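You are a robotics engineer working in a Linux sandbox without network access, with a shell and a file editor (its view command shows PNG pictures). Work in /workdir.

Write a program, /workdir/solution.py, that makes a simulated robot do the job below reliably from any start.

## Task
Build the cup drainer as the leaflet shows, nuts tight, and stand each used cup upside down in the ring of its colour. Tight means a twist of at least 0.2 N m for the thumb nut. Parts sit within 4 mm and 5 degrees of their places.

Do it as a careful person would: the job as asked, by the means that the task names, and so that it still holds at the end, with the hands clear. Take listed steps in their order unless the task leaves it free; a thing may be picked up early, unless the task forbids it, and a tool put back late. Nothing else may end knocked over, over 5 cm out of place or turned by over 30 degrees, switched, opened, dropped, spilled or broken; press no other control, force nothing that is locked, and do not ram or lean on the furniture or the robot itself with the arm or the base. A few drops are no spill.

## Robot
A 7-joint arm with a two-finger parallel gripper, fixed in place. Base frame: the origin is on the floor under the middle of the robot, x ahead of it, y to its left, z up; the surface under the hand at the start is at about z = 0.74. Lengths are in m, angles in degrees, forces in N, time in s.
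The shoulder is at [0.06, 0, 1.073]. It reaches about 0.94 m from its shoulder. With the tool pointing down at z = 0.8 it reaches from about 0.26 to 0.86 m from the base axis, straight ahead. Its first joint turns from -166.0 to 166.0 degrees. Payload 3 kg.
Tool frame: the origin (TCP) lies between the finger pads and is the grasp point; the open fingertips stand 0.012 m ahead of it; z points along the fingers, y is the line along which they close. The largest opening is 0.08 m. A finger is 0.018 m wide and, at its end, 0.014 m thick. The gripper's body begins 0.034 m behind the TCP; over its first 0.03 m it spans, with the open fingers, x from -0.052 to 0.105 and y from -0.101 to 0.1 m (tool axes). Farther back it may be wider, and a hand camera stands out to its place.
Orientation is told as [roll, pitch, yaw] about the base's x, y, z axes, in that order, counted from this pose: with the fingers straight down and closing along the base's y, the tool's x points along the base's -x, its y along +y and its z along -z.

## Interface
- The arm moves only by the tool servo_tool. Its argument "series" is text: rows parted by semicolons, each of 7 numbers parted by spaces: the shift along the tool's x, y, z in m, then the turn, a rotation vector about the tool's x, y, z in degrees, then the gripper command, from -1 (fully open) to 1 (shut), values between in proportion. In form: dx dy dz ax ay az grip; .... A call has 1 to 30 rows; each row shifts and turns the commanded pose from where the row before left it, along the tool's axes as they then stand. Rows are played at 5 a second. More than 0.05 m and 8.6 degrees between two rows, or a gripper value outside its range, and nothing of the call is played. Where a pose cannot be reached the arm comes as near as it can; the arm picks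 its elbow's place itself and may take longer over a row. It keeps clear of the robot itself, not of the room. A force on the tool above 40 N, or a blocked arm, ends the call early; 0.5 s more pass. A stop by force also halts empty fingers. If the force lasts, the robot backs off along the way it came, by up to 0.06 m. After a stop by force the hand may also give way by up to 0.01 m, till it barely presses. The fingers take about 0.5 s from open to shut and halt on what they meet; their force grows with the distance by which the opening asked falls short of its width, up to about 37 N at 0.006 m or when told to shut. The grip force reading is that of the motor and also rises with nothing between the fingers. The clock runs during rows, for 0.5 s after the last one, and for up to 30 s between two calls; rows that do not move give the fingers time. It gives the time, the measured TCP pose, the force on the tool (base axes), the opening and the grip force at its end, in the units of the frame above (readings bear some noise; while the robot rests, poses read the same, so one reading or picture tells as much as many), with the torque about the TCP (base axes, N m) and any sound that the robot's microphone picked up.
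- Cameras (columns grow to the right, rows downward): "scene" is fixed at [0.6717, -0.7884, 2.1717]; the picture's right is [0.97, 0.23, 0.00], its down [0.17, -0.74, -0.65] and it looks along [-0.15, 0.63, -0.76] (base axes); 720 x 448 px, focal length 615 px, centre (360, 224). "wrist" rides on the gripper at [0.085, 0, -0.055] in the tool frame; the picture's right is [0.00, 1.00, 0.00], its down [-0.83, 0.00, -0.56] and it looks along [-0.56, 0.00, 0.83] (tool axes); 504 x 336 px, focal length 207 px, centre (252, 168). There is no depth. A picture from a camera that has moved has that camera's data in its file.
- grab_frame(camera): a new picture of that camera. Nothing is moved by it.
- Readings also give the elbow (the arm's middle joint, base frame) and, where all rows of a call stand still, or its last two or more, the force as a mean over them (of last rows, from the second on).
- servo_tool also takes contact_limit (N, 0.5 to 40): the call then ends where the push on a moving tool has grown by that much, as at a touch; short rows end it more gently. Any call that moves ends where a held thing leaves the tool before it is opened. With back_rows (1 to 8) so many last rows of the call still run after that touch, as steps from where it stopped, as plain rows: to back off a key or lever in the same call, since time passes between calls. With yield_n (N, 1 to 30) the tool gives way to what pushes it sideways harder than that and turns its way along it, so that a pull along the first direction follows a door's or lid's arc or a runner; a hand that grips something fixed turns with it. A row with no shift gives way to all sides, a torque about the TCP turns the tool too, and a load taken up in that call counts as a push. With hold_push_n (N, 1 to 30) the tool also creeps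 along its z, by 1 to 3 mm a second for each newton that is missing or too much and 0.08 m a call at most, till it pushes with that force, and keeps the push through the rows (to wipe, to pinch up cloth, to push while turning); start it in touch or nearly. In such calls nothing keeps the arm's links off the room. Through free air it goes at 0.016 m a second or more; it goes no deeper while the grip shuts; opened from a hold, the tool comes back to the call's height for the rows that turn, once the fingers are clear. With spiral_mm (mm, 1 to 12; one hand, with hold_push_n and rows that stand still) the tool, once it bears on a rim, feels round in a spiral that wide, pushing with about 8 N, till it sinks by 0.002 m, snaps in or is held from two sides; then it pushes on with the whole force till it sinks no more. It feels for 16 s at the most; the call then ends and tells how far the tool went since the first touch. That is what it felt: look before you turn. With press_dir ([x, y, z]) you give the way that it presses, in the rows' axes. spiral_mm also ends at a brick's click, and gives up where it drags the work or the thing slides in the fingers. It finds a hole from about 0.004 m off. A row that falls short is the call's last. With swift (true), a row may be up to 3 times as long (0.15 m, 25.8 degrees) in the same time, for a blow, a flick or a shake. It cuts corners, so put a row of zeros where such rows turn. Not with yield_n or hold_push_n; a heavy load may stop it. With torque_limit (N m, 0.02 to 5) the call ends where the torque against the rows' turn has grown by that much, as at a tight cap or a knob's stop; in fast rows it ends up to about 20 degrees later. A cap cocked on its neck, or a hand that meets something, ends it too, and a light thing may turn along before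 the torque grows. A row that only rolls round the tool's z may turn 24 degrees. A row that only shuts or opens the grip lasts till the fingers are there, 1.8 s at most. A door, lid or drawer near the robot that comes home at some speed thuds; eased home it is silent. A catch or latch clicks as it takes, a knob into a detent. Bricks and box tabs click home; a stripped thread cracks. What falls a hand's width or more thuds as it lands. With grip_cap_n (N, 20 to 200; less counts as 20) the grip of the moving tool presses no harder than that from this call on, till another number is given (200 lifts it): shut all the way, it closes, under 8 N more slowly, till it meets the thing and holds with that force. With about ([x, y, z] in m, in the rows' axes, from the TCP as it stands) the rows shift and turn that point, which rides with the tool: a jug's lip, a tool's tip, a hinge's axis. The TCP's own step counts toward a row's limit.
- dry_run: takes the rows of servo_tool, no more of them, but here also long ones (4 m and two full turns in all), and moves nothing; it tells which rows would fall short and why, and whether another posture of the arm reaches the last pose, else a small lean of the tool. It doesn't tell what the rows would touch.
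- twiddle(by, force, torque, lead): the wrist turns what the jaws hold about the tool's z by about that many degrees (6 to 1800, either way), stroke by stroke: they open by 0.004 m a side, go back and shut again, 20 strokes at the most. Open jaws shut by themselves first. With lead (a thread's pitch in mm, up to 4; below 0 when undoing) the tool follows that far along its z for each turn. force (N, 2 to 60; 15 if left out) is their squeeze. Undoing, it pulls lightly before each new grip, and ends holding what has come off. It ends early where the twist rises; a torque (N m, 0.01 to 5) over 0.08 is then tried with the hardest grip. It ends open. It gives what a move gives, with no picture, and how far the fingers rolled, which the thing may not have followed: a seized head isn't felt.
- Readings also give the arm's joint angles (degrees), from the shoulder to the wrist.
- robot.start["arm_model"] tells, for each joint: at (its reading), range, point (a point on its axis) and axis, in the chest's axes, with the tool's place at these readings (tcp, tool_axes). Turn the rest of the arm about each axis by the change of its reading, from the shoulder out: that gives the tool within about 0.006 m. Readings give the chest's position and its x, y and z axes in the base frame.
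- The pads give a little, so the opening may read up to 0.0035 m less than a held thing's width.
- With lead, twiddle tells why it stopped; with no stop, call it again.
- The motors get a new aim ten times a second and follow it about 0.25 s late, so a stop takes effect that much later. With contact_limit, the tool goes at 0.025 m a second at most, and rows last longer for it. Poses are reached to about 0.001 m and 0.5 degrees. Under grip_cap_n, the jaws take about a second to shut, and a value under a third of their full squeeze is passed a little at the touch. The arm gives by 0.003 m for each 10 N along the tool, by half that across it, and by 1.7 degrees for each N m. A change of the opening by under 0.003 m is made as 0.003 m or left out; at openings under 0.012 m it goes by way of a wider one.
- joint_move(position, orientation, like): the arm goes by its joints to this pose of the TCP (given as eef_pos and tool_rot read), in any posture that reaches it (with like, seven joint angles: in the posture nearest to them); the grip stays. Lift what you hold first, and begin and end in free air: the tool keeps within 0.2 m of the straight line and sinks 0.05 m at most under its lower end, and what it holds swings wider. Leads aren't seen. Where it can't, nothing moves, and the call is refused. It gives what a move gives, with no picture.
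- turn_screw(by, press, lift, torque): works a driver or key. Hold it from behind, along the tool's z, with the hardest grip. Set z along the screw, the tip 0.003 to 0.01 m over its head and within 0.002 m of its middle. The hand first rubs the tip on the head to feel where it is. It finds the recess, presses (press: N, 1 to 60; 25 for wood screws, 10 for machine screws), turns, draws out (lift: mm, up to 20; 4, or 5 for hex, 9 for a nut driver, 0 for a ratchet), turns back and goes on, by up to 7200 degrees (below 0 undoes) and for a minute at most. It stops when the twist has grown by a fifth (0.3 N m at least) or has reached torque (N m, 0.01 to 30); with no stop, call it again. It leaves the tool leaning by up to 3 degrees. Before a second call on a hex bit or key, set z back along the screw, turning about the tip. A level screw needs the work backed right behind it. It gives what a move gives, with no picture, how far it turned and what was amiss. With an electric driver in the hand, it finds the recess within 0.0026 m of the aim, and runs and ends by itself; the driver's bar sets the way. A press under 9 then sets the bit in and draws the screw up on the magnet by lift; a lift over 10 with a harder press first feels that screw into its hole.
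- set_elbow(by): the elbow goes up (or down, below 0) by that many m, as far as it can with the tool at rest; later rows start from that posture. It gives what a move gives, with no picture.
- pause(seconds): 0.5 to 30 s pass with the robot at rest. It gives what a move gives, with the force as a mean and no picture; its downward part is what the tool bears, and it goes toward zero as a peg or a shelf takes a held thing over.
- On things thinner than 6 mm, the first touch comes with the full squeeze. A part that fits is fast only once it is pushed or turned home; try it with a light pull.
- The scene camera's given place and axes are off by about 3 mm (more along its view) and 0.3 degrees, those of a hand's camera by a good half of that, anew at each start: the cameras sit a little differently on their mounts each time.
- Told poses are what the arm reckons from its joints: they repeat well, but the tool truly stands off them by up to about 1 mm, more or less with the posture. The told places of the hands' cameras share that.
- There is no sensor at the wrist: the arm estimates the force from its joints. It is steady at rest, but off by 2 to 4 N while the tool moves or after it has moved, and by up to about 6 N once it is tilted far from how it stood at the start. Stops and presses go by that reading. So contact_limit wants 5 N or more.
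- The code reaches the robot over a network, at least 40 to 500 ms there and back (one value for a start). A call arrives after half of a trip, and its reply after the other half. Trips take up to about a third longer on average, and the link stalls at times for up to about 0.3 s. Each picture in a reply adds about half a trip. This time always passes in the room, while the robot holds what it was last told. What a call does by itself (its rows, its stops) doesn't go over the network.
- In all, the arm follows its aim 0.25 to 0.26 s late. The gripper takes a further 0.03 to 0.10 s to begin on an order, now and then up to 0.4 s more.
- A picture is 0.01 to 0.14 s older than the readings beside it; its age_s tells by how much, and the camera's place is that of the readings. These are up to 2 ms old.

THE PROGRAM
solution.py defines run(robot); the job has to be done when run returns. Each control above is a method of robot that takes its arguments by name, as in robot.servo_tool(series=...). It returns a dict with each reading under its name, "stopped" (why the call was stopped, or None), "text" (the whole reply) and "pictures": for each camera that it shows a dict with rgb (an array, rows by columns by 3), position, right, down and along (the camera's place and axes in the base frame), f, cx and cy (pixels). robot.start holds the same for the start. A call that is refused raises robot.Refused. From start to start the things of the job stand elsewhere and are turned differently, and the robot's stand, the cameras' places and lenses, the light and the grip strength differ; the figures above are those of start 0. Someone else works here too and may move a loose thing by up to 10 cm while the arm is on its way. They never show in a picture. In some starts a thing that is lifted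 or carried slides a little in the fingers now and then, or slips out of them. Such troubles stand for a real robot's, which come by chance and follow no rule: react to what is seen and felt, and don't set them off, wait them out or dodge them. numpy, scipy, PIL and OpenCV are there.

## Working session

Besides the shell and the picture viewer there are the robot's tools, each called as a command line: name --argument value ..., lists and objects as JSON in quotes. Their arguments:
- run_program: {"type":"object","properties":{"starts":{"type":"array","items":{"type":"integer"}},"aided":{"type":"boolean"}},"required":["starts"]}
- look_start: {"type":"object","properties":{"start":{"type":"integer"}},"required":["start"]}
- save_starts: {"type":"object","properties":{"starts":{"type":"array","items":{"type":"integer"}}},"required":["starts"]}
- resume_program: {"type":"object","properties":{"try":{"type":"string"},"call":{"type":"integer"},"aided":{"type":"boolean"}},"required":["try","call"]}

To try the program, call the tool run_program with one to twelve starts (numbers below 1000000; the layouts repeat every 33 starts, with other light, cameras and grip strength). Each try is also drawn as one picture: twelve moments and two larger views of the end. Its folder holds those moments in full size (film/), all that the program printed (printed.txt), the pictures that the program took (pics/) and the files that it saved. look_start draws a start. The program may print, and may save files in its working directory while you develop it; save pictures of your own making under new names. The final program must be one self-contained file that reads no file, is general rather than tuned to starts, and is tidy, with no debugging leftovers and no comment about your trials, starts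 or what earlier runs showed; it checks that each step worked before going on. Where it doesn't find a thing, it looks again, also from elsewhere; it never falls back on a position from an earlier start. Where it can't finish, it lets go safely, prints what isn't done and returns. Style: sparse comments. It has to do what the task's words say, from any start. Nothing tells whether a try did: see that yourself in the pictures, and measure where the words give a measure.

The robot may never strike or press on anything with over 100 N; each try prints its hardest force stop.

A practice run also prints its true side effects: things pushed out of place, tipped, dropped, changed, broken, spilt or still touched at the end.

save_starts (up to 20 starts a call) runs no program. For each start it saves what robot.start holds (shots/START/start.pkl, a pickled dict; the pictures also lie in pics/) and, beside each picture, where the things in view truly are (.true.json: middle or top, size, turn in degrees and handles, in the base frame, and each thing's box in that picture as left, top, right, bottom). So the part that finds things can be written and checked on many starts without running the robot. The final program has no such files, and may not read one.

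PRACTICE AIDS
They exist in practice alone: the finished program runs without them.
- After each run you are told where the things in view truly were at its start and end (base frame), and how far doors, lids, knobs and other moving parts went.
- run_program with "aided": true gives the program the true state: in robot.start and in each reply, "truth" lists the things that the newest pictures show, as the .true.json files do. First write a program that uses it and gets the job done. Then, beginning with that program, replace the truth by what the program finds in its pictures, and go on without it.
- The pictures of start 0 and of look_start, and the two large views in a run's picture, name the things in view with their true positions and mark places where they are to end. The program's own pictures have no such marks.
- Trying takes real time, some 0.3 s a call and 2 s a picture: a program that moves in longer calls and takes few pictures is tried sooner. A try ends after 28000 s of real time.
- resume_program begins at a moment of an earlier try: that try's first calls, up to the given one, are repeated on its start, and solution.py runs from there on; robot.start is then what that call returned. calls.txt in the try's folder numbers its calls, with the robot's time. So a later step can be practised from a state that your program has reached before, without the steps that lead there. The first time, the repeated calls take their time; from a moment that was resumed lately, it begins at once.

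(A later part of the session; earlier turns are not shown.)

View /workdir/view/sheet0.png

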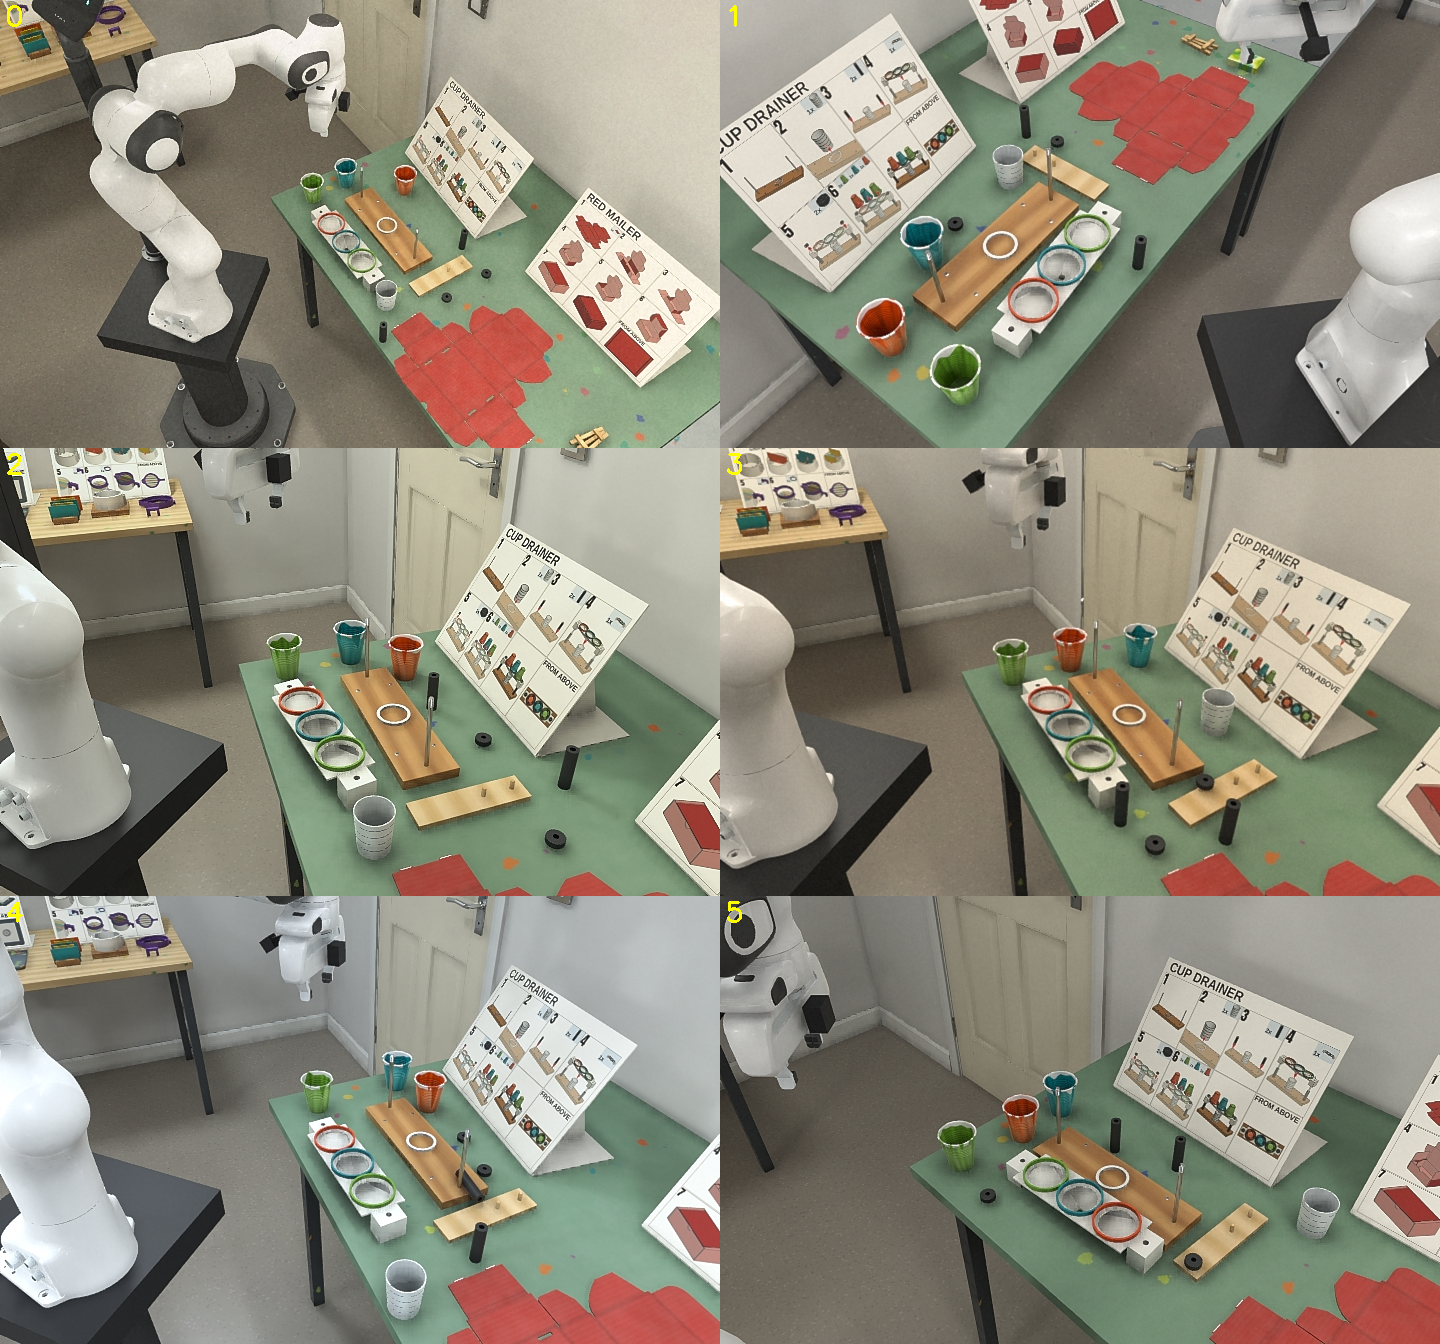

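View /workdir/view/sheet6.png

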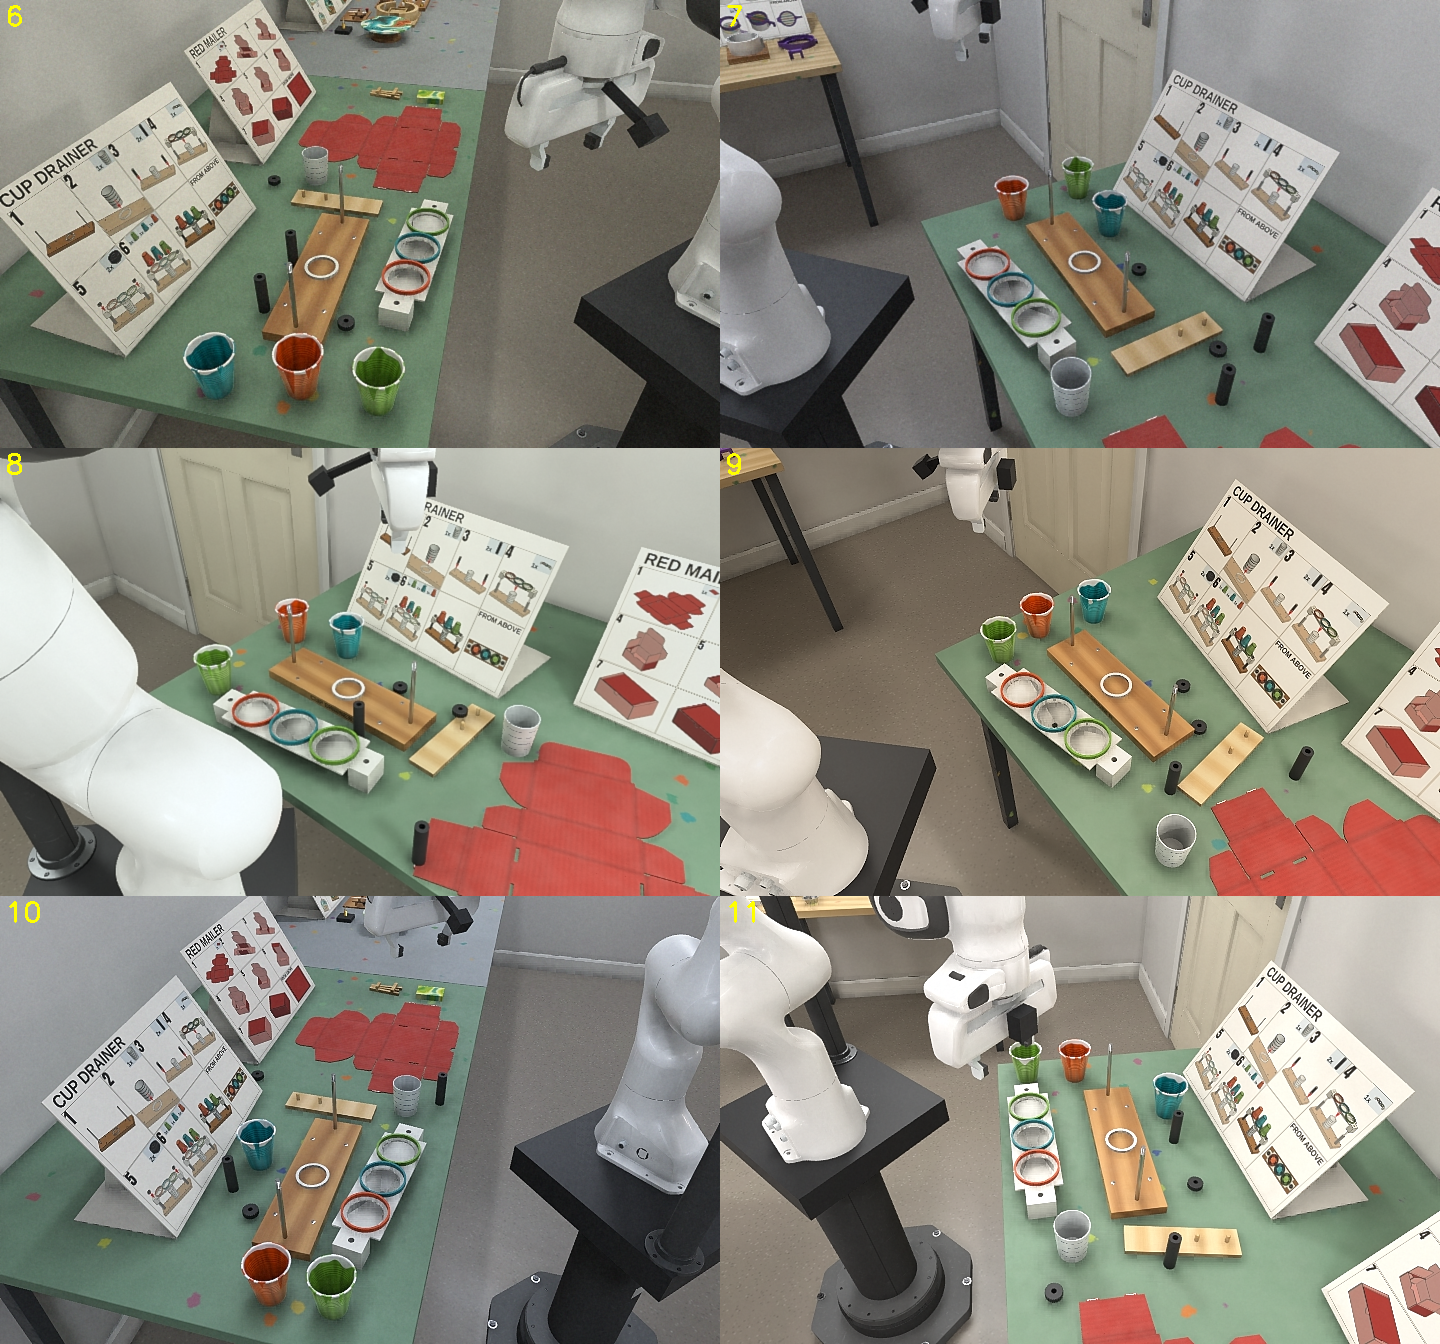

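View /workdir/view/sheet12.png

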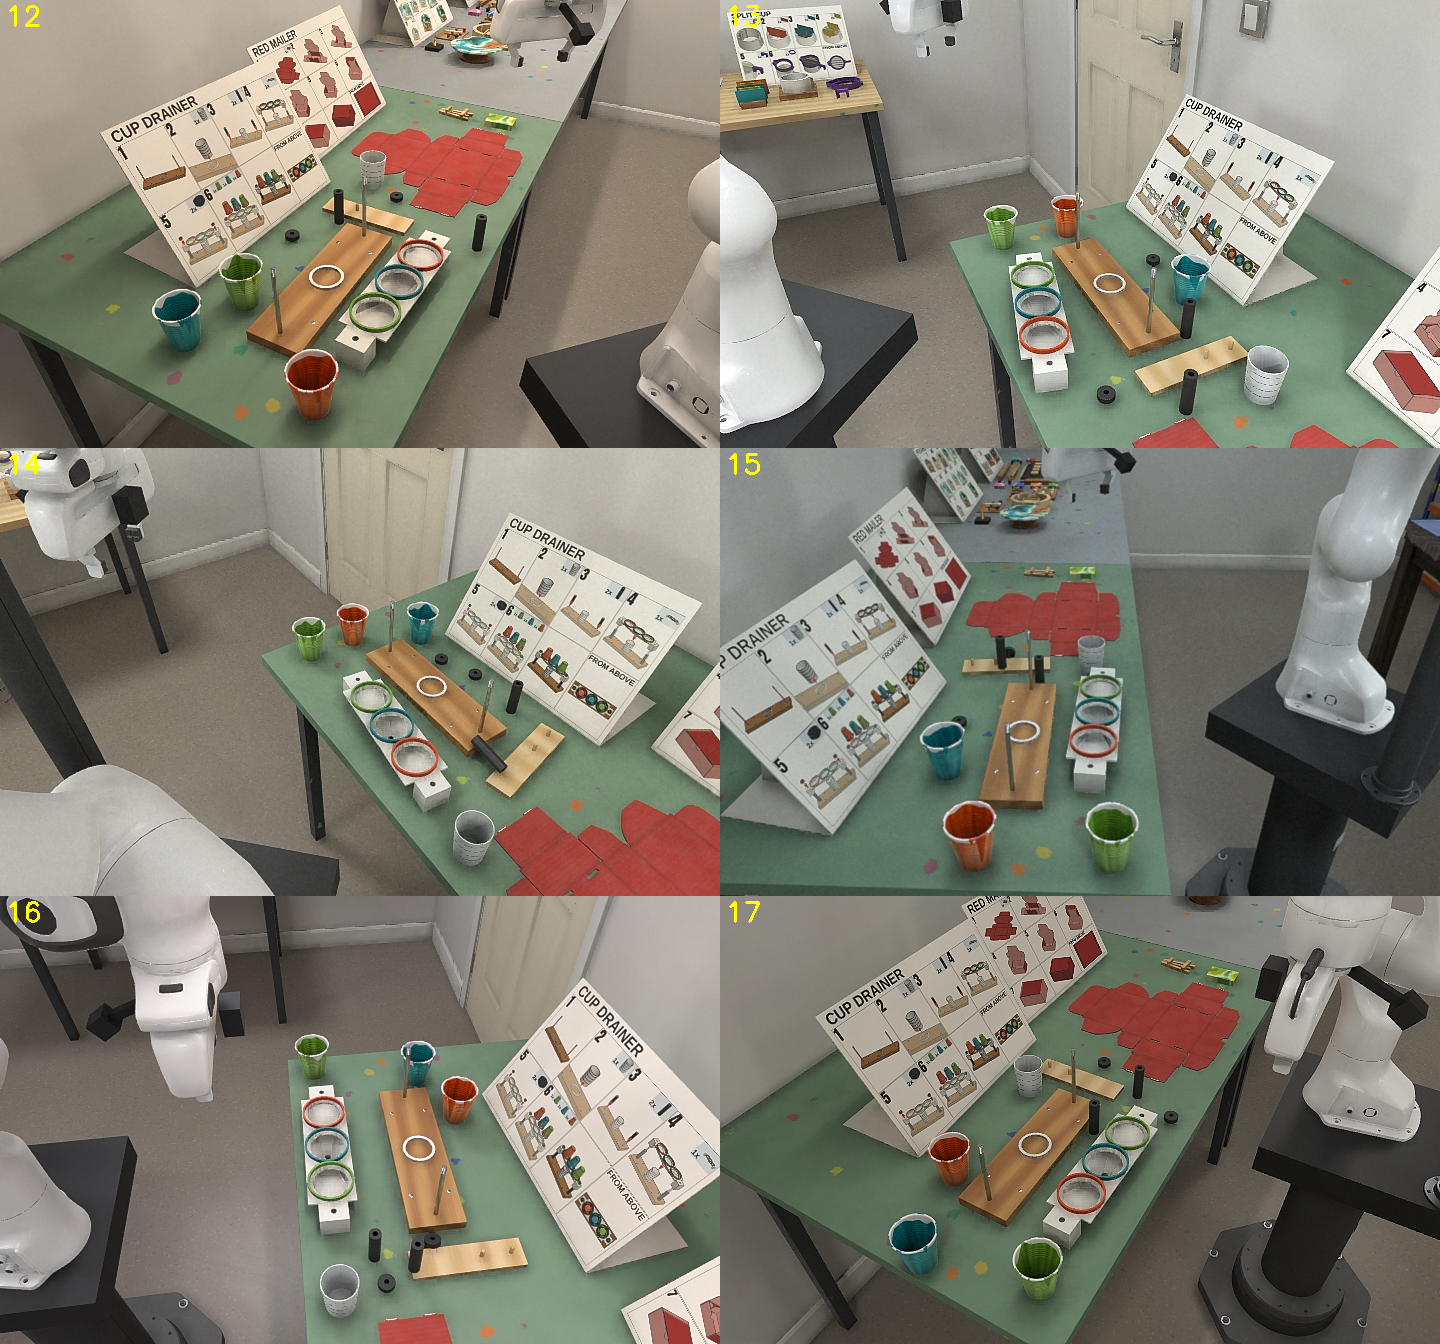

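```bash
cd /workdir; cat > dev/truths.py <<'E'
import json
for s in range(33):
    seen={}
    for c in ('scene','wrist'):
        for t in json.load(open(f'shots/{s}/pics/000_{c}.true.json'))['things']:
            if 'mailer' in t['name']: continue
            seen[(t['name'],tuple(t['centre']))]=t
    out=[]
    for (n,c),t in sorted(seen.items()):
        n=n.replace('used ','').replace(' cup','').replace('catch ','').replace('drain ','').replace(' tube','').replace('thumb ','')
        e=''
        if n=='hopper': e=f" y{t['yaw']:.0f}"
        if t['tilt']: e+=f" TILT{t['tilt']} y{t['yaw']:.0f}"
        if abs(t['foot_top_z'][0]-0.74)>0.0015: e+=f" z{t['foot_top_z'][0]}"
        ex=set(t)-{'name','centre','size','yaw','tilt','foot_top_z','box'}
        if ex: e+=str({k:t[k] for k in ex})
        out.append(f"{n}({c[0]:.2f},{c[1]:.2f}){e}")
    print(s,' '.join(out))
E
python3 dev/truths.py
```

```text
0 beaker(0.53,0.14) hopper(0.38,0.29) y-44 spacer(0.54,0.03) spacer(0.71,0.38) nut(0.69,0.19) nut(0.79,0.29) green(0.23,0.47) orange(0.50,0.57) teal(0.32,0.56)
1 beaker(0.52,0.51) hopper(0.27,0.44) y-40 spacer(0.28,0.30) spacer(0.65,0.47) nut(0.41,0.62) nut(0.61,0.41) green(0.09,0.61) orange(0.18,0.72) teal(0.34,0.66)
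2 beaker(0.50,0.12) hopper(0.32,0.28) y-37 spacer(0.46,0.48) spacer(0.72,0.37) nut(0.57,0.41) nut(0.73,0.24) green(0.14,0.46) orange(0.36,0.56) teal(0.23,0.57)
3 beaker(0.63,0.44) hopper(0.40,0.30) y-44 spacer(0.53,0.17) spacer(0.68,0.19) nut(0.59,0.14) nut(0.64,0.27) z0.75 green(0.21,0.46) orange(0.31,0.55) teal(0.44,0.62)
4 beaker(0.56,0.10) hopper(0.39,0.33) y-43 spacer(0.60,0.37) TILT90 y40 z0.756 spacer(0.64,0.23) nut(0.56,0.53) nut(0.62,0.44) green(0.22,0.53) orange(0.45,0.62) teal(0.36,0.69)
5 beaker(0.82,0.44) hopper(0.42,0.47) y138 spacer(0.49,0.64) spacer(0.61,0.59) nut(0.26,0.51) nut(0.60,0.35) z0.75 green(0.20,0.60) orange(0.31,0.68) teal(0.38,0.76)
6 beaker(0.74,0.43) hopper(0.38,0.41) y-50 spacer(0.42,0.69) spacer(0.50,0.60) nut(0.32,0.60) nut(0.78,0.52) green(0.17,0.63) orange(0.25,0.71) teal(0.31,0.82)
7 beaker(0.55,0.04) hopper(0.39,0.20) y-37 spacer(0.76,0.11) spacer(0.81,0.23) nut(0.58,0.35) nut(0.74,0.20) green(0.39,0.57) orange(0.28,0.46) teal(0.49,0.46)
8 beaker(0.54,0.31) hopper(0.17,0.35) y-38 drainer leaflet(0.49,0.66) peg board(0.44,0.34) spacer(0.28,0.36) spacer(0.34,0.10) z0.743 nut(0.37,0.48) nut(0.46,0.39) z0.75 green(0.02,0.52) orange(0.17,0.68) teal(0.28,0.61)
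9 beaker(0.60,0.08) hopper(0.38,0.29) y-34 spacer(0.59,0.19) spacer(0.81,0.25) nut(0.61,0.42) nut(0.64,0.33) green(0.24,0.46) orange(0.30,0.55) teal(0.41,0.61)
10 beaker(0.37,0.34) hopper(0.18,0.51) y-52 peg board(0.45,0.47) spacer(0.33,0.74) spacer(0.35,0.26) nut(0.26,0.73) nut(0.63,0.57) green(0.03,0.70) orange(0.09,0.77) teal(0.37,0.67)
11 beaker(0.62,0.09) hopper(0.42,0.22) y136 peg board(0.75,0.20) spacer(0.62,0.41) spacer(0.76,0.16) nut(0.64,0.01) nut(0.71,0.33) green(0.26,0.38) orange(0.34,0.45) teal(0.57,0.47)
12 beaker(0.72,0.28) hopper(0.34,0.36) y132 spacer(0.43,0.16) spacer(0.59,0.39) nut(0.57,0.50) nut(0.64,0.25) green(0.41,0.61) orange(0.18,0.55) teal(0.35,0.71)
13 beaker(0.77,0.24) hopper(0.39,0.27) y121 spacer(0.64,0.33) spacer(0.67,0.17) nut(0.54,0.52) nut(0.55,0.15) green(0.21,0.48) orange(0.33,0.57) teal(0.62,0.43)
14 beaker(0.36,0.27) hopper(0.21,0.47) y127 spacer(0.39,0.45) TILT81 y-126 z0.746 spacer(0.43,0.59) nut(0.28,0.72) nut(0.36,0.68) green(-0.01,0.69) orange(0.07,0.75) teal(0.23,0.79)
15 beaker(0.43,0.28) hopper(0.27,0.42) y-49 peg board(0.57,0.41) spacer(0.46,0.40) spacer(0.56,0.42) z0.75 nut(0.46,0.60) nut(0.59,0.38) TILT90 y-131 green(0.05,0.61) orange(0.18,0.75) teal(0.36,0.68)
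16 beaker(0.54,-0.18) hopper(0.55,0.10) y-91 spacer(0.60,-0.11) spacer(0.67,-0.14) z0.75 nut(0.62,-0.16) nut(0.70,-0.10) TILT19 y-179 z0.738 green(0.54,0.35) orange(0.81,0.18) teal(0.76,0.30)
17 beaker(0.63,0.29) hopper(0.38,0.43) y-91 spacer(0.43,0.20) spacer(0.45,0.33) nut(0.34,0.23) nut(0.53,0.14) green(0.36,0.67) orange(0.61,0.56) teal(0.55,0.72)
18 beaker(0.26,-0.49) hopper(0.50,-0.28) y-138 spacer(0.46,-0.65) spacer(0.58,-0.53) nut(0.32,-0.41) nut(0.40,-0.60) green(0.67,-0.14) orange(0.81,-0.26) teal(0.69,-0.47)
19 beaker(0.82,0.43) hopper(0.39,0.42) y135 spacer(0.51,0.23) spacer(0.58,0.31) nut(0.62,0.56) nut(0.65,0.50) green(0.19,0.56) orange(0.32,0.70) teal(0.46,0.72)
20 beaker(0.56,0.28) hopper(0.39,0.44) y-45 spacer(0.66,0.54) spacer(0.69,0.35) nut(0.54,0.65) nut(0.68,0.48) z0.75 green(0.47,0.72) orange(0.22,0.58) teal(0.39,0.79)
21 beaker(0.49,0.48) hopper(0.23,0.50) y-4 spacer(0.39,0.77) spacer(0.43,0.41) nut(0.32,0.75) nut(0.38,0.72) green(0.21,0.72) orange(0.01,0.48) teal(0.09,0.71)
22 beaker(0.57,-0.24) hopper(0.56,0.02) y-91 spacer(0.68,-0.31) TILT86 y3 z0.736 spacer(0.86,0.04) nut(0.79,0.07) nut(0.88,-0.22) green(0.61,0.26) orange(0.77,0.19) teal(0.83,-0.13)
23 beaker(0.52,0.53) hopper(0.23,0.45) y127 spacer(0.35,0.65) spacer(0.64,0.50) nut(0.40,0.34) nut(0.42,0.62) green(0.06,0.59) orange(0.14,0.71) teal(0.30,0.74)
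24 beaker(0.54,-0.20) hopper(0.57,0.03) y-89 spacer(0.81,-0.01) spacer(0.84,-0.14) nut(0.77,-0.24) nut(0.85,0.06) green(0.58,0.27) orange(0.70,0.28) teal(0.82,0.24)
25 beaker(0.55,-0.14) hopper(0.55,0.10) y-87 peg board(0.70,-0.14) spacer(0.73,0.10) spacer(0.82,-0.21) nut(0.75,-0.21) nut(0.86,-0.18) green(0.54,0.33) orange(0.66,0.33) teal(0.79,0.29)
26 beaker(0.66,0.10) hopper(0.49,0.23) y-42 spacer(0.64,0.44) spacer(0.91,0.27) TILT47 y134 nut(0.76,0.13) z0.75 nut(0.78,0.32) green(0.33,0.41) orange(0.47,0.52) teal(0.63,0.70)
27 beaker(0.32,0.35) hopper(0.15,0.50) y125 peg board(0.45,0.47) spacer(0.39,0.34) spacer(0.41,0.65) nut(0.34,0.71) nut(0.57,0.50) green(-0.01,0.69) orange(0.08,0.76) teal(0.18,0.83)
28 beaker(0.58,0.19) hopper(0.43,0.47) y134 spacer(0.59,0.52) spacer(0.73,0.38) nut(0.54,0.28) nut(0.70,0.29) TILT13 y149 z0.738 green(0.20,0.59) orange(0.28,0.70) teal(0.52,0.65)
29 beaker(0.52,0.08) hopper(0.40,0.26) y-41 spacer(0.51,0.48) spacer(0.56,0.14) nut(0.61,0.41) nut(0.65,0.19) z0.75 green(0.23,0.44) orange(0.45,0.57) teal(0.37,0.66)
30 beaker(0.41,0.48) hopper(0.24,0.30) y-45 spacer(0.54,0.35) spacer(0.60,0.26) nut(0.21,0.20) nut(0.67,0.41) green(0.04,0.46) orange(0.17,0.55) teal(0.30,0.60)
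31 beaker(0.88,-0.31) hopper(0.59,0.05) y-92 spacer(0.68,-0.17) z0.75 spacer(0.80,-0.14) nut(0.53,-0.17) nut(0.81,0.04) green(0.55,0.27) orange(0.69,0.28) teal(0.82,0.27)
32 beaker(0.52,0.30) hopper(0.37,0.47) y-40 spacer(0.56,0.63) spacer(0.61,0.29) nut(0.49,0.67) nut(0.70,0.40) green(0.18,0.64) orange(0.26,0.75) teal(0.39,0.79)
```

View /workdir/view/sheet18.png

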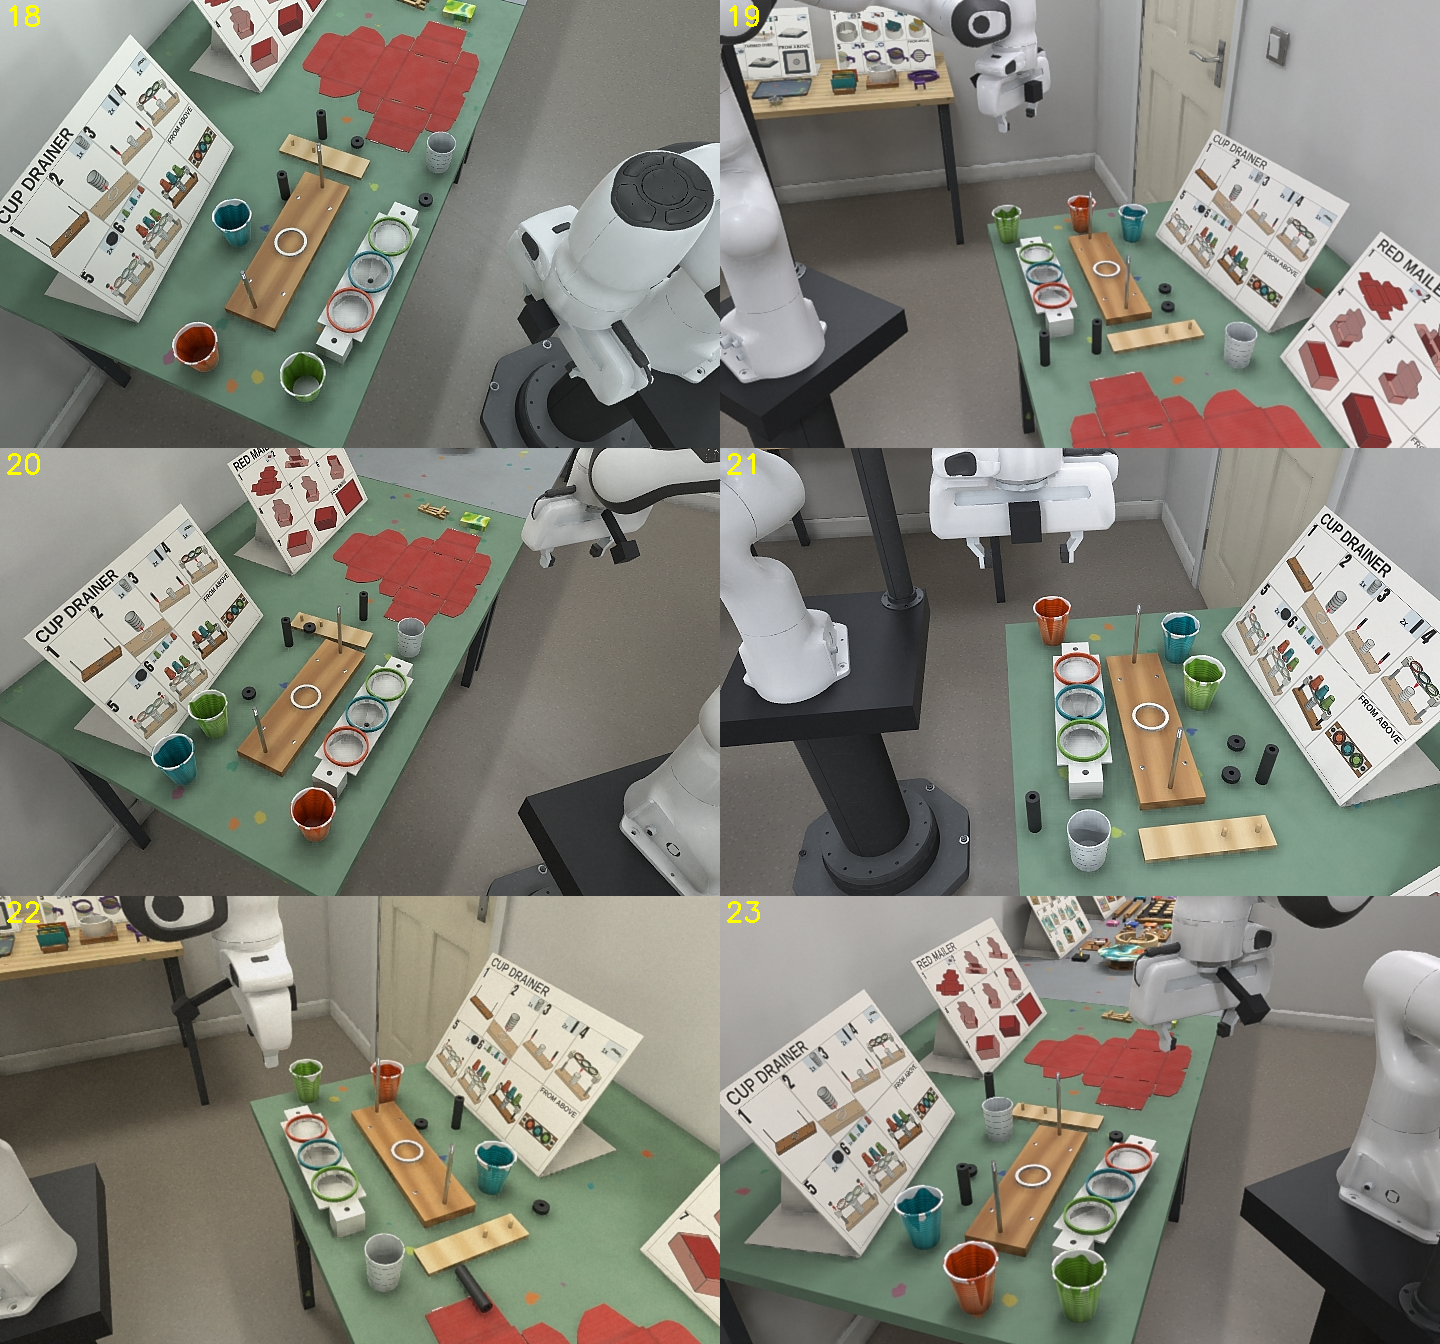

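View /workdir/view/sheet24.png

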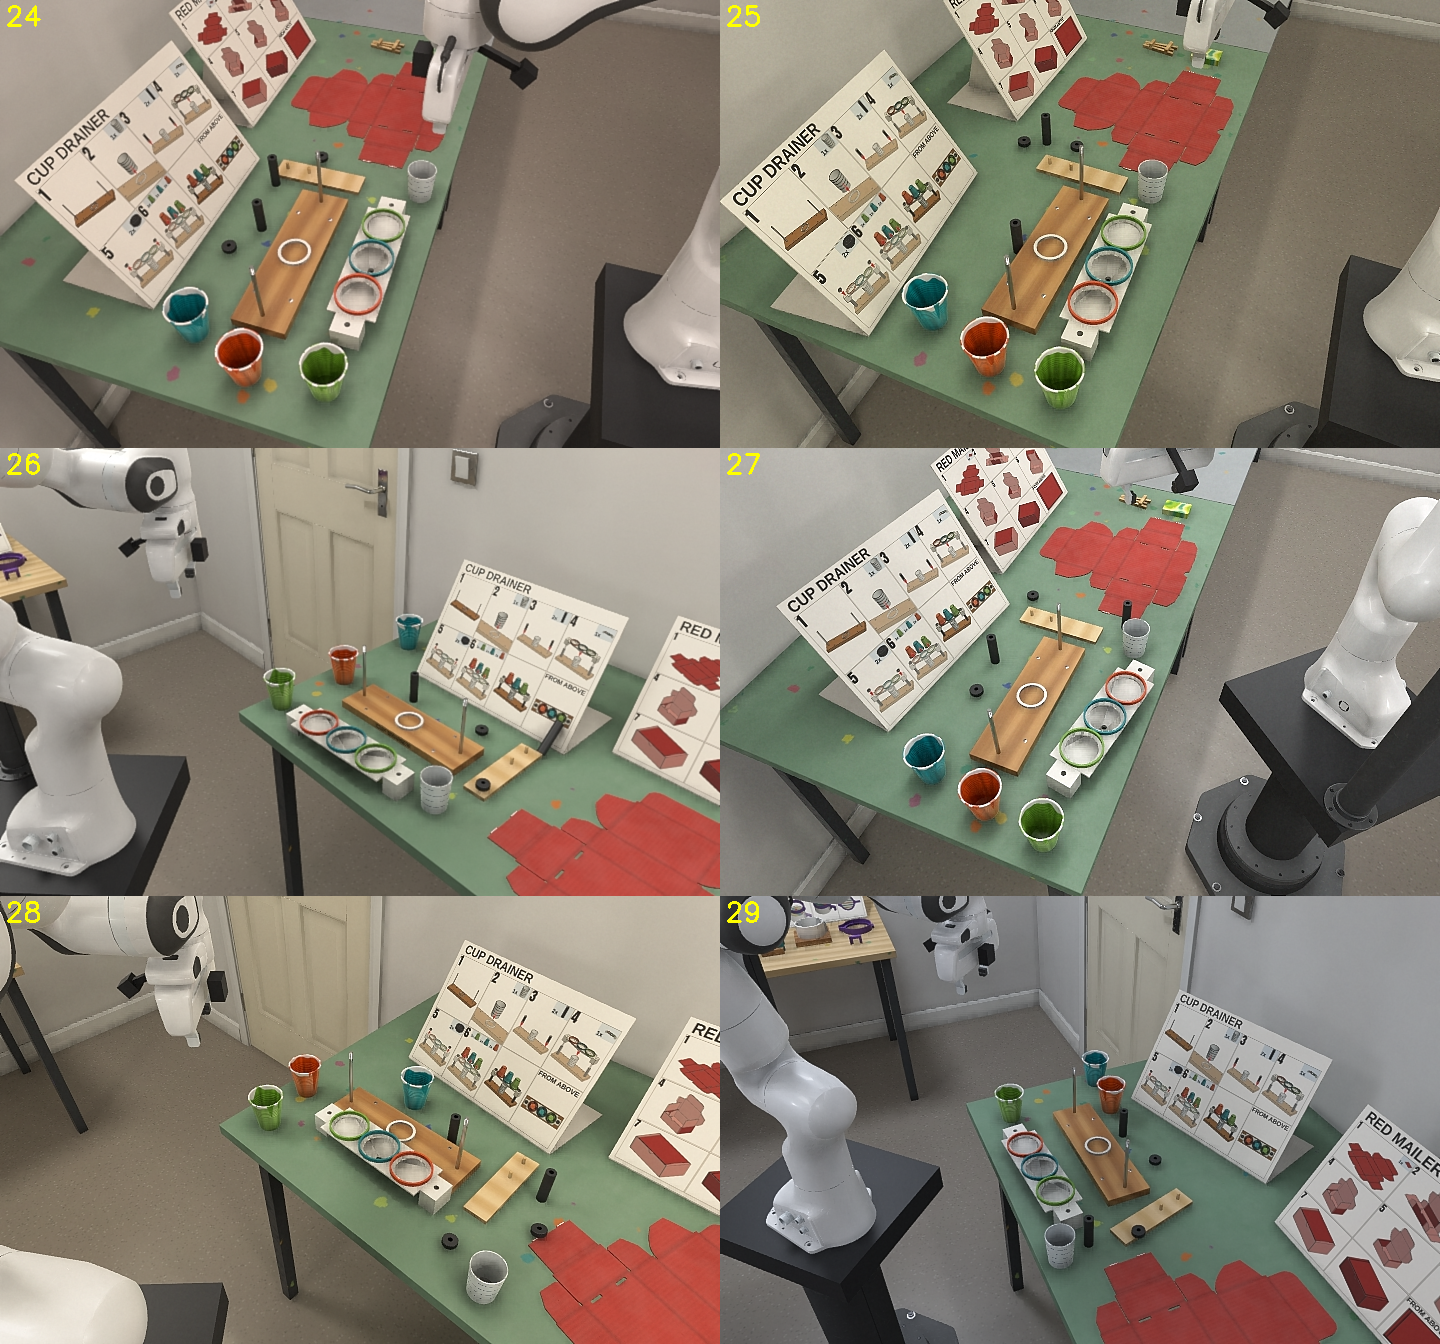

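```bash
cd /workdir; grep -h -o '{"name": "\(peg board\|drainer leaflet\)[^}]*}' shots/{8,10,11}/pics/*.true.json; cat shots/*/pics/*.true.json | grep -o '"name": "[^"]*"' | sort | uniq -c;  grep -h -o '{"name": "\(spacer\|thumb\)[^}]*"tilt": [1-9][^}]*}' shots/*/pics/*scene.true.json
```

```text
{"name": "peg board", "centre": [0.441, 0.335, 0.753], "size": [0.05, 0.19, 0.026], "yaw": -48.0, "tilt": 0, "foot_top_z": [0.74, 0.766], "box": [409, 256, 495, 330]}
{"name": "drainer leaflet", "centre": [0.494, 0.657, 0.873], "size": [0.42, 0.193, 0.265], "yaw": -52.0, "tilt": 0, "foot_top_z": [0.74, 1.005], "box": [347, 50, 569, 251]}
{"name": "peg board", "centre": [0.441, 0.335, 0.753], "size": [0.05, 0.19, 0.026], "yaw": -48.0, "tilt": 0, "foot_top_z": [0.74, 0.766], "box": [201, 95, 275, 167]}
{"name": "drainer leaflet", "centre": [0.494, 0.657, 0.873], "size": [0.42, 0.193, 0.265], "yaw": -52.0, "tilt": 0, "foot_top_z": [0.74, 1.005], "box": [279, 59, 504, 305]}
{"name": "peg board", "centre": [0.453, 0.474, 0.753], "size": [0.05, 0.19, 0.026], "yaw": -45.0, "tilt": 0, "foot_top_z": [0.74, 0.766], "box": [285, 196, 377, 227]}
{"name": "peg board", "centre": [0.453, 0.474, 0.753], "size": [0.05, 0.19, 0.026], "yaw": -45.0, "tilt": 0, "foot_top_z": [0.74, 0.766], "box": [266, 100, 334, 168]}
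{"name": "peg board", "centre": [0.753, 0.205, 0.753], "size": [0.05, 0.19, 0.026], "yaw": -55.0, "tilt": 0, "foot_top_z": [0.74, 0.766], "box": [404, 329, 522, 362]}
{"name": "peg board", "centre": [0.753, 0.205, 0.753], "size": [0.05, 0.19, 0.026], "yaw": -55.0, "tilt": 0, "foot_top_z": [0.74, 0.766], "box": [257, 179, 313, 235]}
     66 "name": "catch beaker"
     66 "name": "drain hopper"
      2 "name": "drainer leaflet"
     12 "name": "peg board"
      8 "name": "red mailer front wall"
     10 "name": "red mailer left back ear"
     14 "name": "red mailer left front ear"
     16 "name": "red mailer left inner wall"
      2 "name": "red mailer left lid wing"
     12 "name": "red mailer left outer wall"
     14 "name": "red mailer left wall top"
      6 "name": "red mailer"
    132 "name": "spacer tube"
    132 "name": "thumb nut"
     66 "name": "used green cup"
     66 "name": "used orange cup"
     66 "name": "used teal cup"
{"name": "spacer tube", "centre": [0.385, 0.452, 0.765], "size": [0.019, 0.019, 0.075], "yaw": -126.0, "tilt": 81, "foot_top_z": [0.746, 0.785], "box": [471, 287, 508, 325]}
{"name": "thumb nut", "centre": [0.595, 0.377, 0.754], "size": [0.027, 0.027, 0.015], "yaw": -131.0, "tilt": 90, "foot_top_z": [0.739, 0.769], "box": [285, 198, 296, 211]}
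{"name": "thumb nut", "centre": [0.705, -0.099, 0.75], "size": [0.027, 0.027, 0.015], "yaw": -179.0, "tilt": 19, "foot_top_z": [0.738, 0.762], "box": [424, 337, 441, 353]}
{"name": "spacer tube", "centre": [0.678, -0.312, 0.752], "size": [0.019, 0.019, 0.075], "yaw": 3.0, "tilt": 86, "foot_top_z": [0.736, 0.769], "box": [455, 369, 493, 417]}
{"name": "spacer tube", "centre": [0.909, 0.265, 0.773], "size": [0.019, 0.019, 0.075], "yaw": 134.0, "tilt": 47, "foot_top_z": [0.74, 0.805], "box": [536, 272, 564, 308]}
{"name": "thumb nut", "centre": [0.703, 0.295, 0.749], "size": [0.027, 0.027, 0.015], "yaw": 149.0, "tilt": 13, "foot_top_z": [0.738, 0.761], "box": [530, 327, 548, 342]}
{"name": "spacer tube", "centre": [0.6, 0.366, 0.77], "size": [0.019, 0.019, 0.075], "yaw": 40.0, "tilt": 90, "foot_top_z": [0.756, 0.783], "box": [455, 273, 485, 307]}
```

```bash
cd /workdir; cat > dev/lib0.py <<'E'
import numpy as np, time, pickle
from scipy.spatial.transform import Rotation as Rot
R0=np.diag([-1.,1.,-1.])
def rot_of(rpy): return Rot.from_euler('xyz',rpy,degrees=True).as_matrix()@R0
def rpy_of(R): return Rot.from_matrix(R@R0).as_euler('xyz',degrees=True)
def tool(yaw,tilt=0.):
    return Rot.from_euler('ZY',[yaw,-tilt],degrees=True).as_matrix()@R0
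CAM=np.array([0.085,0,-0.055]); LOOK=np.array([-0.562,0,0.827])
class Arm:
    def __init__(s,robot):
        s.r=robot; s.take(robot.start); s.grip=-1.; s.n=0
    def take(s,d):
        s.last=d; s.p=np.array(d['eef_pos']); s.R=rot_of(d['tool_rot']); s.q=np.array(d['joint angles']); return d
    def rows(s,p,R,step=0.04,astep=7.):
        p=np.array(p,float)
        rv=Rot.from_matrix(s.R.T@R).as_rotvec()
        n=int(max(1,np.ceil(np.linalg.norm(p-s.p)/step),np.ceil(np.degrees(np.linalg.norm(rv))/astep)))
        out=[];Rc=s.R
        for i in range(n):
            out.append([*(Rc.T@(p-s.p)/n),*np.degrees(rv/n),s.grip]); Rc=Rc@Rot.from_rotvec(rv/n).as_matrix()
        return out
    def play(s,rows,**k):
        t=time.time()
        for i in range(0,len(rows),30):
            d=s.take(s.r.servo_tool(series='; '.join(' '.join(f'{v:.5f}' for v in r) for r in rows[i:i+30]),**k))
            if d['stopped']: print('STOP',d['stopped']); break
        return d
    def go(s,p,R=None,step=0.04,astep=7.,**k):
        R=s.R if R is None else R
        d=s.play(s.rows(p,R,step,astep),**k)
        print('go',np.round(p,4),'err',np.round((s.p-p)*1000,1),round(np.degrees(Rot.from_matrix(s.R.T@R).magnitude()),2),'F',d['contact_force'],'t',d['time_s'],'q',s.q,list(d['pictures']))
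        return d
    def setgrip(s,g,**k):
        s.grip=g; d=s.play([[0,0,0,0,0,0,g]],**k); print('grip',g,d['grip_width'],d['gripper_force'],d['contact_force']); return d
    def snap(s,name=None,cam='wrist'):
        d=s.r.grab_frame(camera=cam); pic=d['pictures'][cam]
        if name: pickle.dump({'pic':dict(pic),'p':s.p,'R':s.R,'truth':d.get('truth')},open(f'{name}.pkl','wb'))
        return pic
    def look(s,target,dist,yaw,tilt=0.,name=None):
        R=tool(yaw,tilt); p=np.array(target)-R@(CAM+dist*LOOK)
        s.go(p,R); return s.snap(name)
E
cat dev/lib0.py > solution.py; cat >> solution.py <<'E'
def run(robot):
    a=Arm(robot)
    print(robot.start.get('truth'))
    c=np.array([0.494,0.657,0.873]); u=np.array([0.616,-0.788,0]); n=np.array([-0.788,-0.616,0])
    yaw=38
    t=time.time()
    a.look(c+n*0.0,0.30,yaw,20,'leaf_all')
    print(a.last['text'], time.time()-t)
    up=np.array([0,0,0.866])-0.5*n
    for i,(du,dv) in enumerate([(-0.1,0.02),(0.1,0.02),(0.1,-0.07),(-0.1,-0.07)]):
        a.look(c+n*0.01+u*du+up*dv,0.19,yaw,15,f'leaf{i}')
    a.go([0.3,0.4,1.1],tool(yaw))
    a.look([0.17,0.35,0.79],0.25,52,-25,'hop_top')
    a.look([0.17,0.35,0.79],0.2,52,0,'hop_obl')
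    a.go([0.3,0.4,1.05],tool(yaw))
    a.look([0.25,0.48,0.78],0.3,45,0,'base_obl')
    a.look([0.25,0.48,0.78],0.3,45,-25,'base_top')
    a.snap('scene',cam='scene')
    print(time.time()-t)
E
```

```text
(no output)
```

run_program --starts '[8]' --aided true

```text
start 8: the program ran to its end; ended at 21 s after 21 calls; force stops 0; side effects: none; picture: runs/004_start8/film.png
truly, at the start (base frame, m): catch beaker middle [0.542, 0.308, 0.775], turned 164.0 degrees; drain hopper middle [0.167, 0.349, 0.765], turned -38.0 degrees; spacer tube middle [0.278, 0.361, 0.777], turned 18.0 degrees; spacer tube middle [0.335, 0.105, 0.78], turned 17.0 degrees; used orange cup middle [0.169, 0.683, 0.78], turned 167.0 degrees; used teal cup middle [0.279, 0.615, 0.78], turned 127.0 degrees; used green cup middle [0.021, 0.524, 0.78], turned 40.0 degrees; thumb nut middle [0.463, 0.388, 0.757], turned 147.0 degrees; thumb nut middle [0.369, 0.477, 0.747], turned -82.0 degrees; peg board middle [0.441, 0.335, 0.753], turned -48.0 degrees; red mailer left lid wing middle [0.522, 0.234, 0.741], turned to 0.0 degrees (shut 90.0, open 0.0); drainer leaflet middle [0.494, 0.657, 0.873], turned -52.0 degrees
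truly, at the end (base frame, m): catch beaker middle [0.542, 0.308, 0.775], turned 164.0 degrees; drain hopper middle [0.167, 0.349, 0.765], turned -38.0 degrees; spacer tube middle [0.278, 0.361, 0.777], turned 18.0 degrees; spacer tube middle [0.335, 0.105, 0.78], turned 17.0 degrees; used orange cup middle [0.169, 0.683, 0.78], turned 167.0 degrees; used teal cup middle [0.279, 0.615, 0.78], turned 127.0 degrees; used green cup middle [0.021, 0.524, 0.78], turned 40.0 degrees; thumb nut middle [0.463, 0.388, 0.757], turned 147.0 degrees; thumb nut middle [0.369, 0.477, 0.747], turned -82.0 degrees; drainer leaflet middle [0.494, 0.657, 0.873], turned -52.0 degrees; peg board middle [0.441, 0.335, 0.753], turned -48.0 degrees; red mailer left lid wing middle [0.522, 0.234, 0.741], turned to 0.0 degrees (shut 90.0, open 0.0)
truly, parts that move: red mailer left lid wing turns from 90 (shut) to 0 (open) degrees: 0 at the start, 0 to 0 on the way, 0 at the end; red mailer tuck flap turns from 90 (shut) to 0 (open) degrees: -0 at the start, -0 to -0 on the way, -0 at the end; red mailer lid turns from 90 (shut) to 0 (open) degrees: -0 at the start, -0 to -0 on the way, -0 at the end; red mailer left back ear turns from 90 (shut) to 0 (open) degrees: 0 at the start, 0 to 0 on the way, 0 at the end; red mailer back wall turns from 90 (shut) to 0 (open) degrees: -0 at the start, -0 to -0 on the way, -0 at the end; red mailer left inner wall turns from 90 (shut) to 0 (open) degrees: -0 at the start, -0 to -0 on the way, -0 at the end; red mailer left wall top turns from 90 (shut) to 0 (open) degrees: -0 at the start, -0 to -0 on the way, -0 at the end; red mailer left outer wall turns from 90 (shut) to 0 (open) degrees: 0 at the start, 0 to 0 on the way, 0 at the end
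_z': [0.75, 0.765]}, {'name': 'thumb nut', 'centre': [0.369, 0.477, 0.747], 'size': [0.027, 0.027, 0.015], 'yaw': -82.0, 'tilt': 0, 'foot_top_z': [0.74, 0.755]}, {'name': 'peg board', 'centre': [0.441, 0.335, 0.753], 'size': [0.05, 0.19, 0.026], 'yaw': -48.0, 'tilt': 0, 'foot_top_z': [0.74, 0.766]}, {'name': 'red mailer left lid wing', 'centre': [0.522, 0.234, 0.741], 'handles': [[0.508, 0.253, 0.741]], 'moves': 'turns', 'axis': [0.44, 0.9, 0.0], 'pivot': [0.54, 0.222, 0.741], 'now': 0.0, 'shut_open': [90.0, 0.0]}, {'name': 'drainer leaflet', 'centre': [0.494, 0.657, 0.873], 'size': [0.42, 0.193, 0.265], 'yaw': -52.0, 'tilt': 0, 'foot_top_z': [0.74, 1.005]}]
go [0.3801 0.568  1.0259] err [-0.9  0.3 -0.4] 0.19 F [-0.5, 0.7, 0.3] t 2.0 q [ 55.6  12.7   6.3 114.7 -16.3  35.3  35.4] []
time_s: 2.0
eef_pos: [0.3792, 0.5683, 1.0255]
tool_rot: [-0.2, -20.0, 38.1]
contact_force: [-0.5, 0.7, 0.3]
ft_torque: [0.01, -0.03, 0.24]
grip_width: 0.0799
gripper_force: 0.1
joint angles: [55.6, 12.7, 6.3, 114.7, -16.3, 35.3, 35.4]
elbow: [0.1369, 0.1291, 1.363]
joints allow a turn about the tool's z of: [90.0, -250.0]
chest position: [0.0, -0.0, 1.073]
chest axes: [[1.0, 0.0, 0.0001], [0.0, 1.0, 0.0], [-0.0001, 0.0, 1.0]] 1.7422223091125488
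go [0.395  0.7066 0.9833] err [ 0.6 -0.6  1.3] 0.3 F [-0.8, 0.1, 0.2] t 3.5 q [ 60.3  40.7   7.7  75.4 -15.3  51.7  36. ] []
go [0.5182 0.549  0.9833] err [ 1.   0.3 -1.1] 0.41 F [-0.8, 0.1, -0.4] t 5.4 q [45.3 27.4  6.  98.2 -8.6 40.2 17.9] []
go [0.4827 0.5213 0.9054] err [-0.   0.9 -0.1] 0.36 F [-0.8, 0.7, 1.4] t 6.8 q [ 46.8  27.3   4.5 111.2 -11.9  27.   22.2] []
go [0.3595 0.6789 0.9054] err [1.4 0.1 0.2] 0.42 F [0.0, 0.1, -0.2] t 9.3 q [ 63.2  38.9   4.5  90.3 -15.5  38.9  39.6] []
go [0.3 0.4 1.1] err [-1.6 -0.6 -0.8] 0.1 F [-0.6, 0.4, 0.4] t 12.6 q [ 51.9 -15.5   6.8 131.3   1.9  64.1  19.7] []
go [0.1785 0.3609 0.951 ] err [-0.   0.9 -0.7] 0.1 F [-0.3, -0.6, 1.0] t 14.3 q [ 57.   -4.4  11.6 140.5   8.4  68.1  11.6] []
go [0.1531 0.3284 0.9004] err [0.4 0.7 0.1] 0.32 F [-0.4, 0.0, 1.3] t 15.8 q [ 62.9 -16.6  13.1 166.4   7.   29.7  17.4] []
go [0.3  0.4  1.05] err [ 0.5 -0.7  0. ] 0.14 F [-2.2, -1.1, -0.5] t 17.8 q [ 51.6 -12.6   7.1 135.8   1.8  56.8  19.5] []
go [0.1909 0.4209 0.9731] err [-0.5  0.9 -0.3] 0.36 F [0.3, -0.6, 0.4] t 19.2 q [ 57.4 -10.2  15.6 145.7   3.5  44.3  25.5] []
go [0.2541 0.4841 0.9903] err [ 0.7 -0.3 -0. ] 0.57 F [-0.6, -0.9, -0.5] t 20.7 q [ 53.8  14.6  12.  109.6   6.1  79.8  18.2] []
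16.4469792842865
```

```bash
cd /workdir; ls -R runs/004_start8 | head -70; cat runs/004_start8/calls.txt | cut -c1-150 | head; cat > dev/mont.py <<'E'
import sys, cv2, numpy as np
out=sys.argv[1]; sc=float(sys.argv[2]); cols=int(sys.argv[3])
ims=[]
for f in sys.argv[4:]:
    im=cv2.imread(f); im=cv2.resize(im,None,fx=sc,fy=sc,interpolation=cv2.INTER_CUBIC if sc>1 else cv2.INTER_AREA)
    cv2.putText(im,f.split('/')[-1][:-4],(4,14),0,0.5,(0,255,255),1); ims.append(im)
h=max(i.shape[0] for i in ims); w=max(i.shape[1] for i in ims)
rows=(len(ims)+cols-1)//cols
M=np.zeros((rows*h,cols*w,3),np.uint8)
for k,i in enumerate(ims): M[k//cols*h:k//cols*h+i.shape[0],k%cols*w:k%cols*w+i.shape[1]]=i
cv2.imwrite(out,M)
E
```

```text
runs/004_start8:
base_obl.pkl
base_top.pkl
calls.txt
film
film.png
hop_obl.pkl
hop_top.pkl
leaf0.pkl
leaf1.pkl
leaf2.pkl
leaf3.pkl
leaf_all.pkl
pics
printed.txt
scene.pkl
solution.py

runs/004_start8/film:
00_0s.png
01_0s.png
02_5s.png
03_5s.png
04_13s.png
05_13s.png
06_18s.png
07_18s.png
08_21s.png
09_21s.png
10_21s.png
11_21s.png

runs/004_start8/pics:
000_scene.json
000_scene.png
000_wrist.json
000_wrist.png
002_wrist.json
002_wrist.png
004_wrist.json
004_wrist.png
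007_wrist.json
007_wrist.png
009_wrist.json
009_wrist.png
011_wrist.json
011_wrist.png
015_wrist.json
015_wrist.png
017_wrist.json
017_wrist.png
021_wrist.json
021_wrist.png
023_wrist.json
023_wrist.png
024_scene.json
024_scene.png
1 2.0 s servo_tool
2 2.1 s grab_frame
3 3.5 s servo_tool
4 3.6 s grab_frame
5 5.4 s servo_tool
6 5.5 s grab_frame
7 6.8 s servo_tool
8 6.9 s grab_frame
9 9.3 s servo_tool
10 9.4 s grab_frame
```

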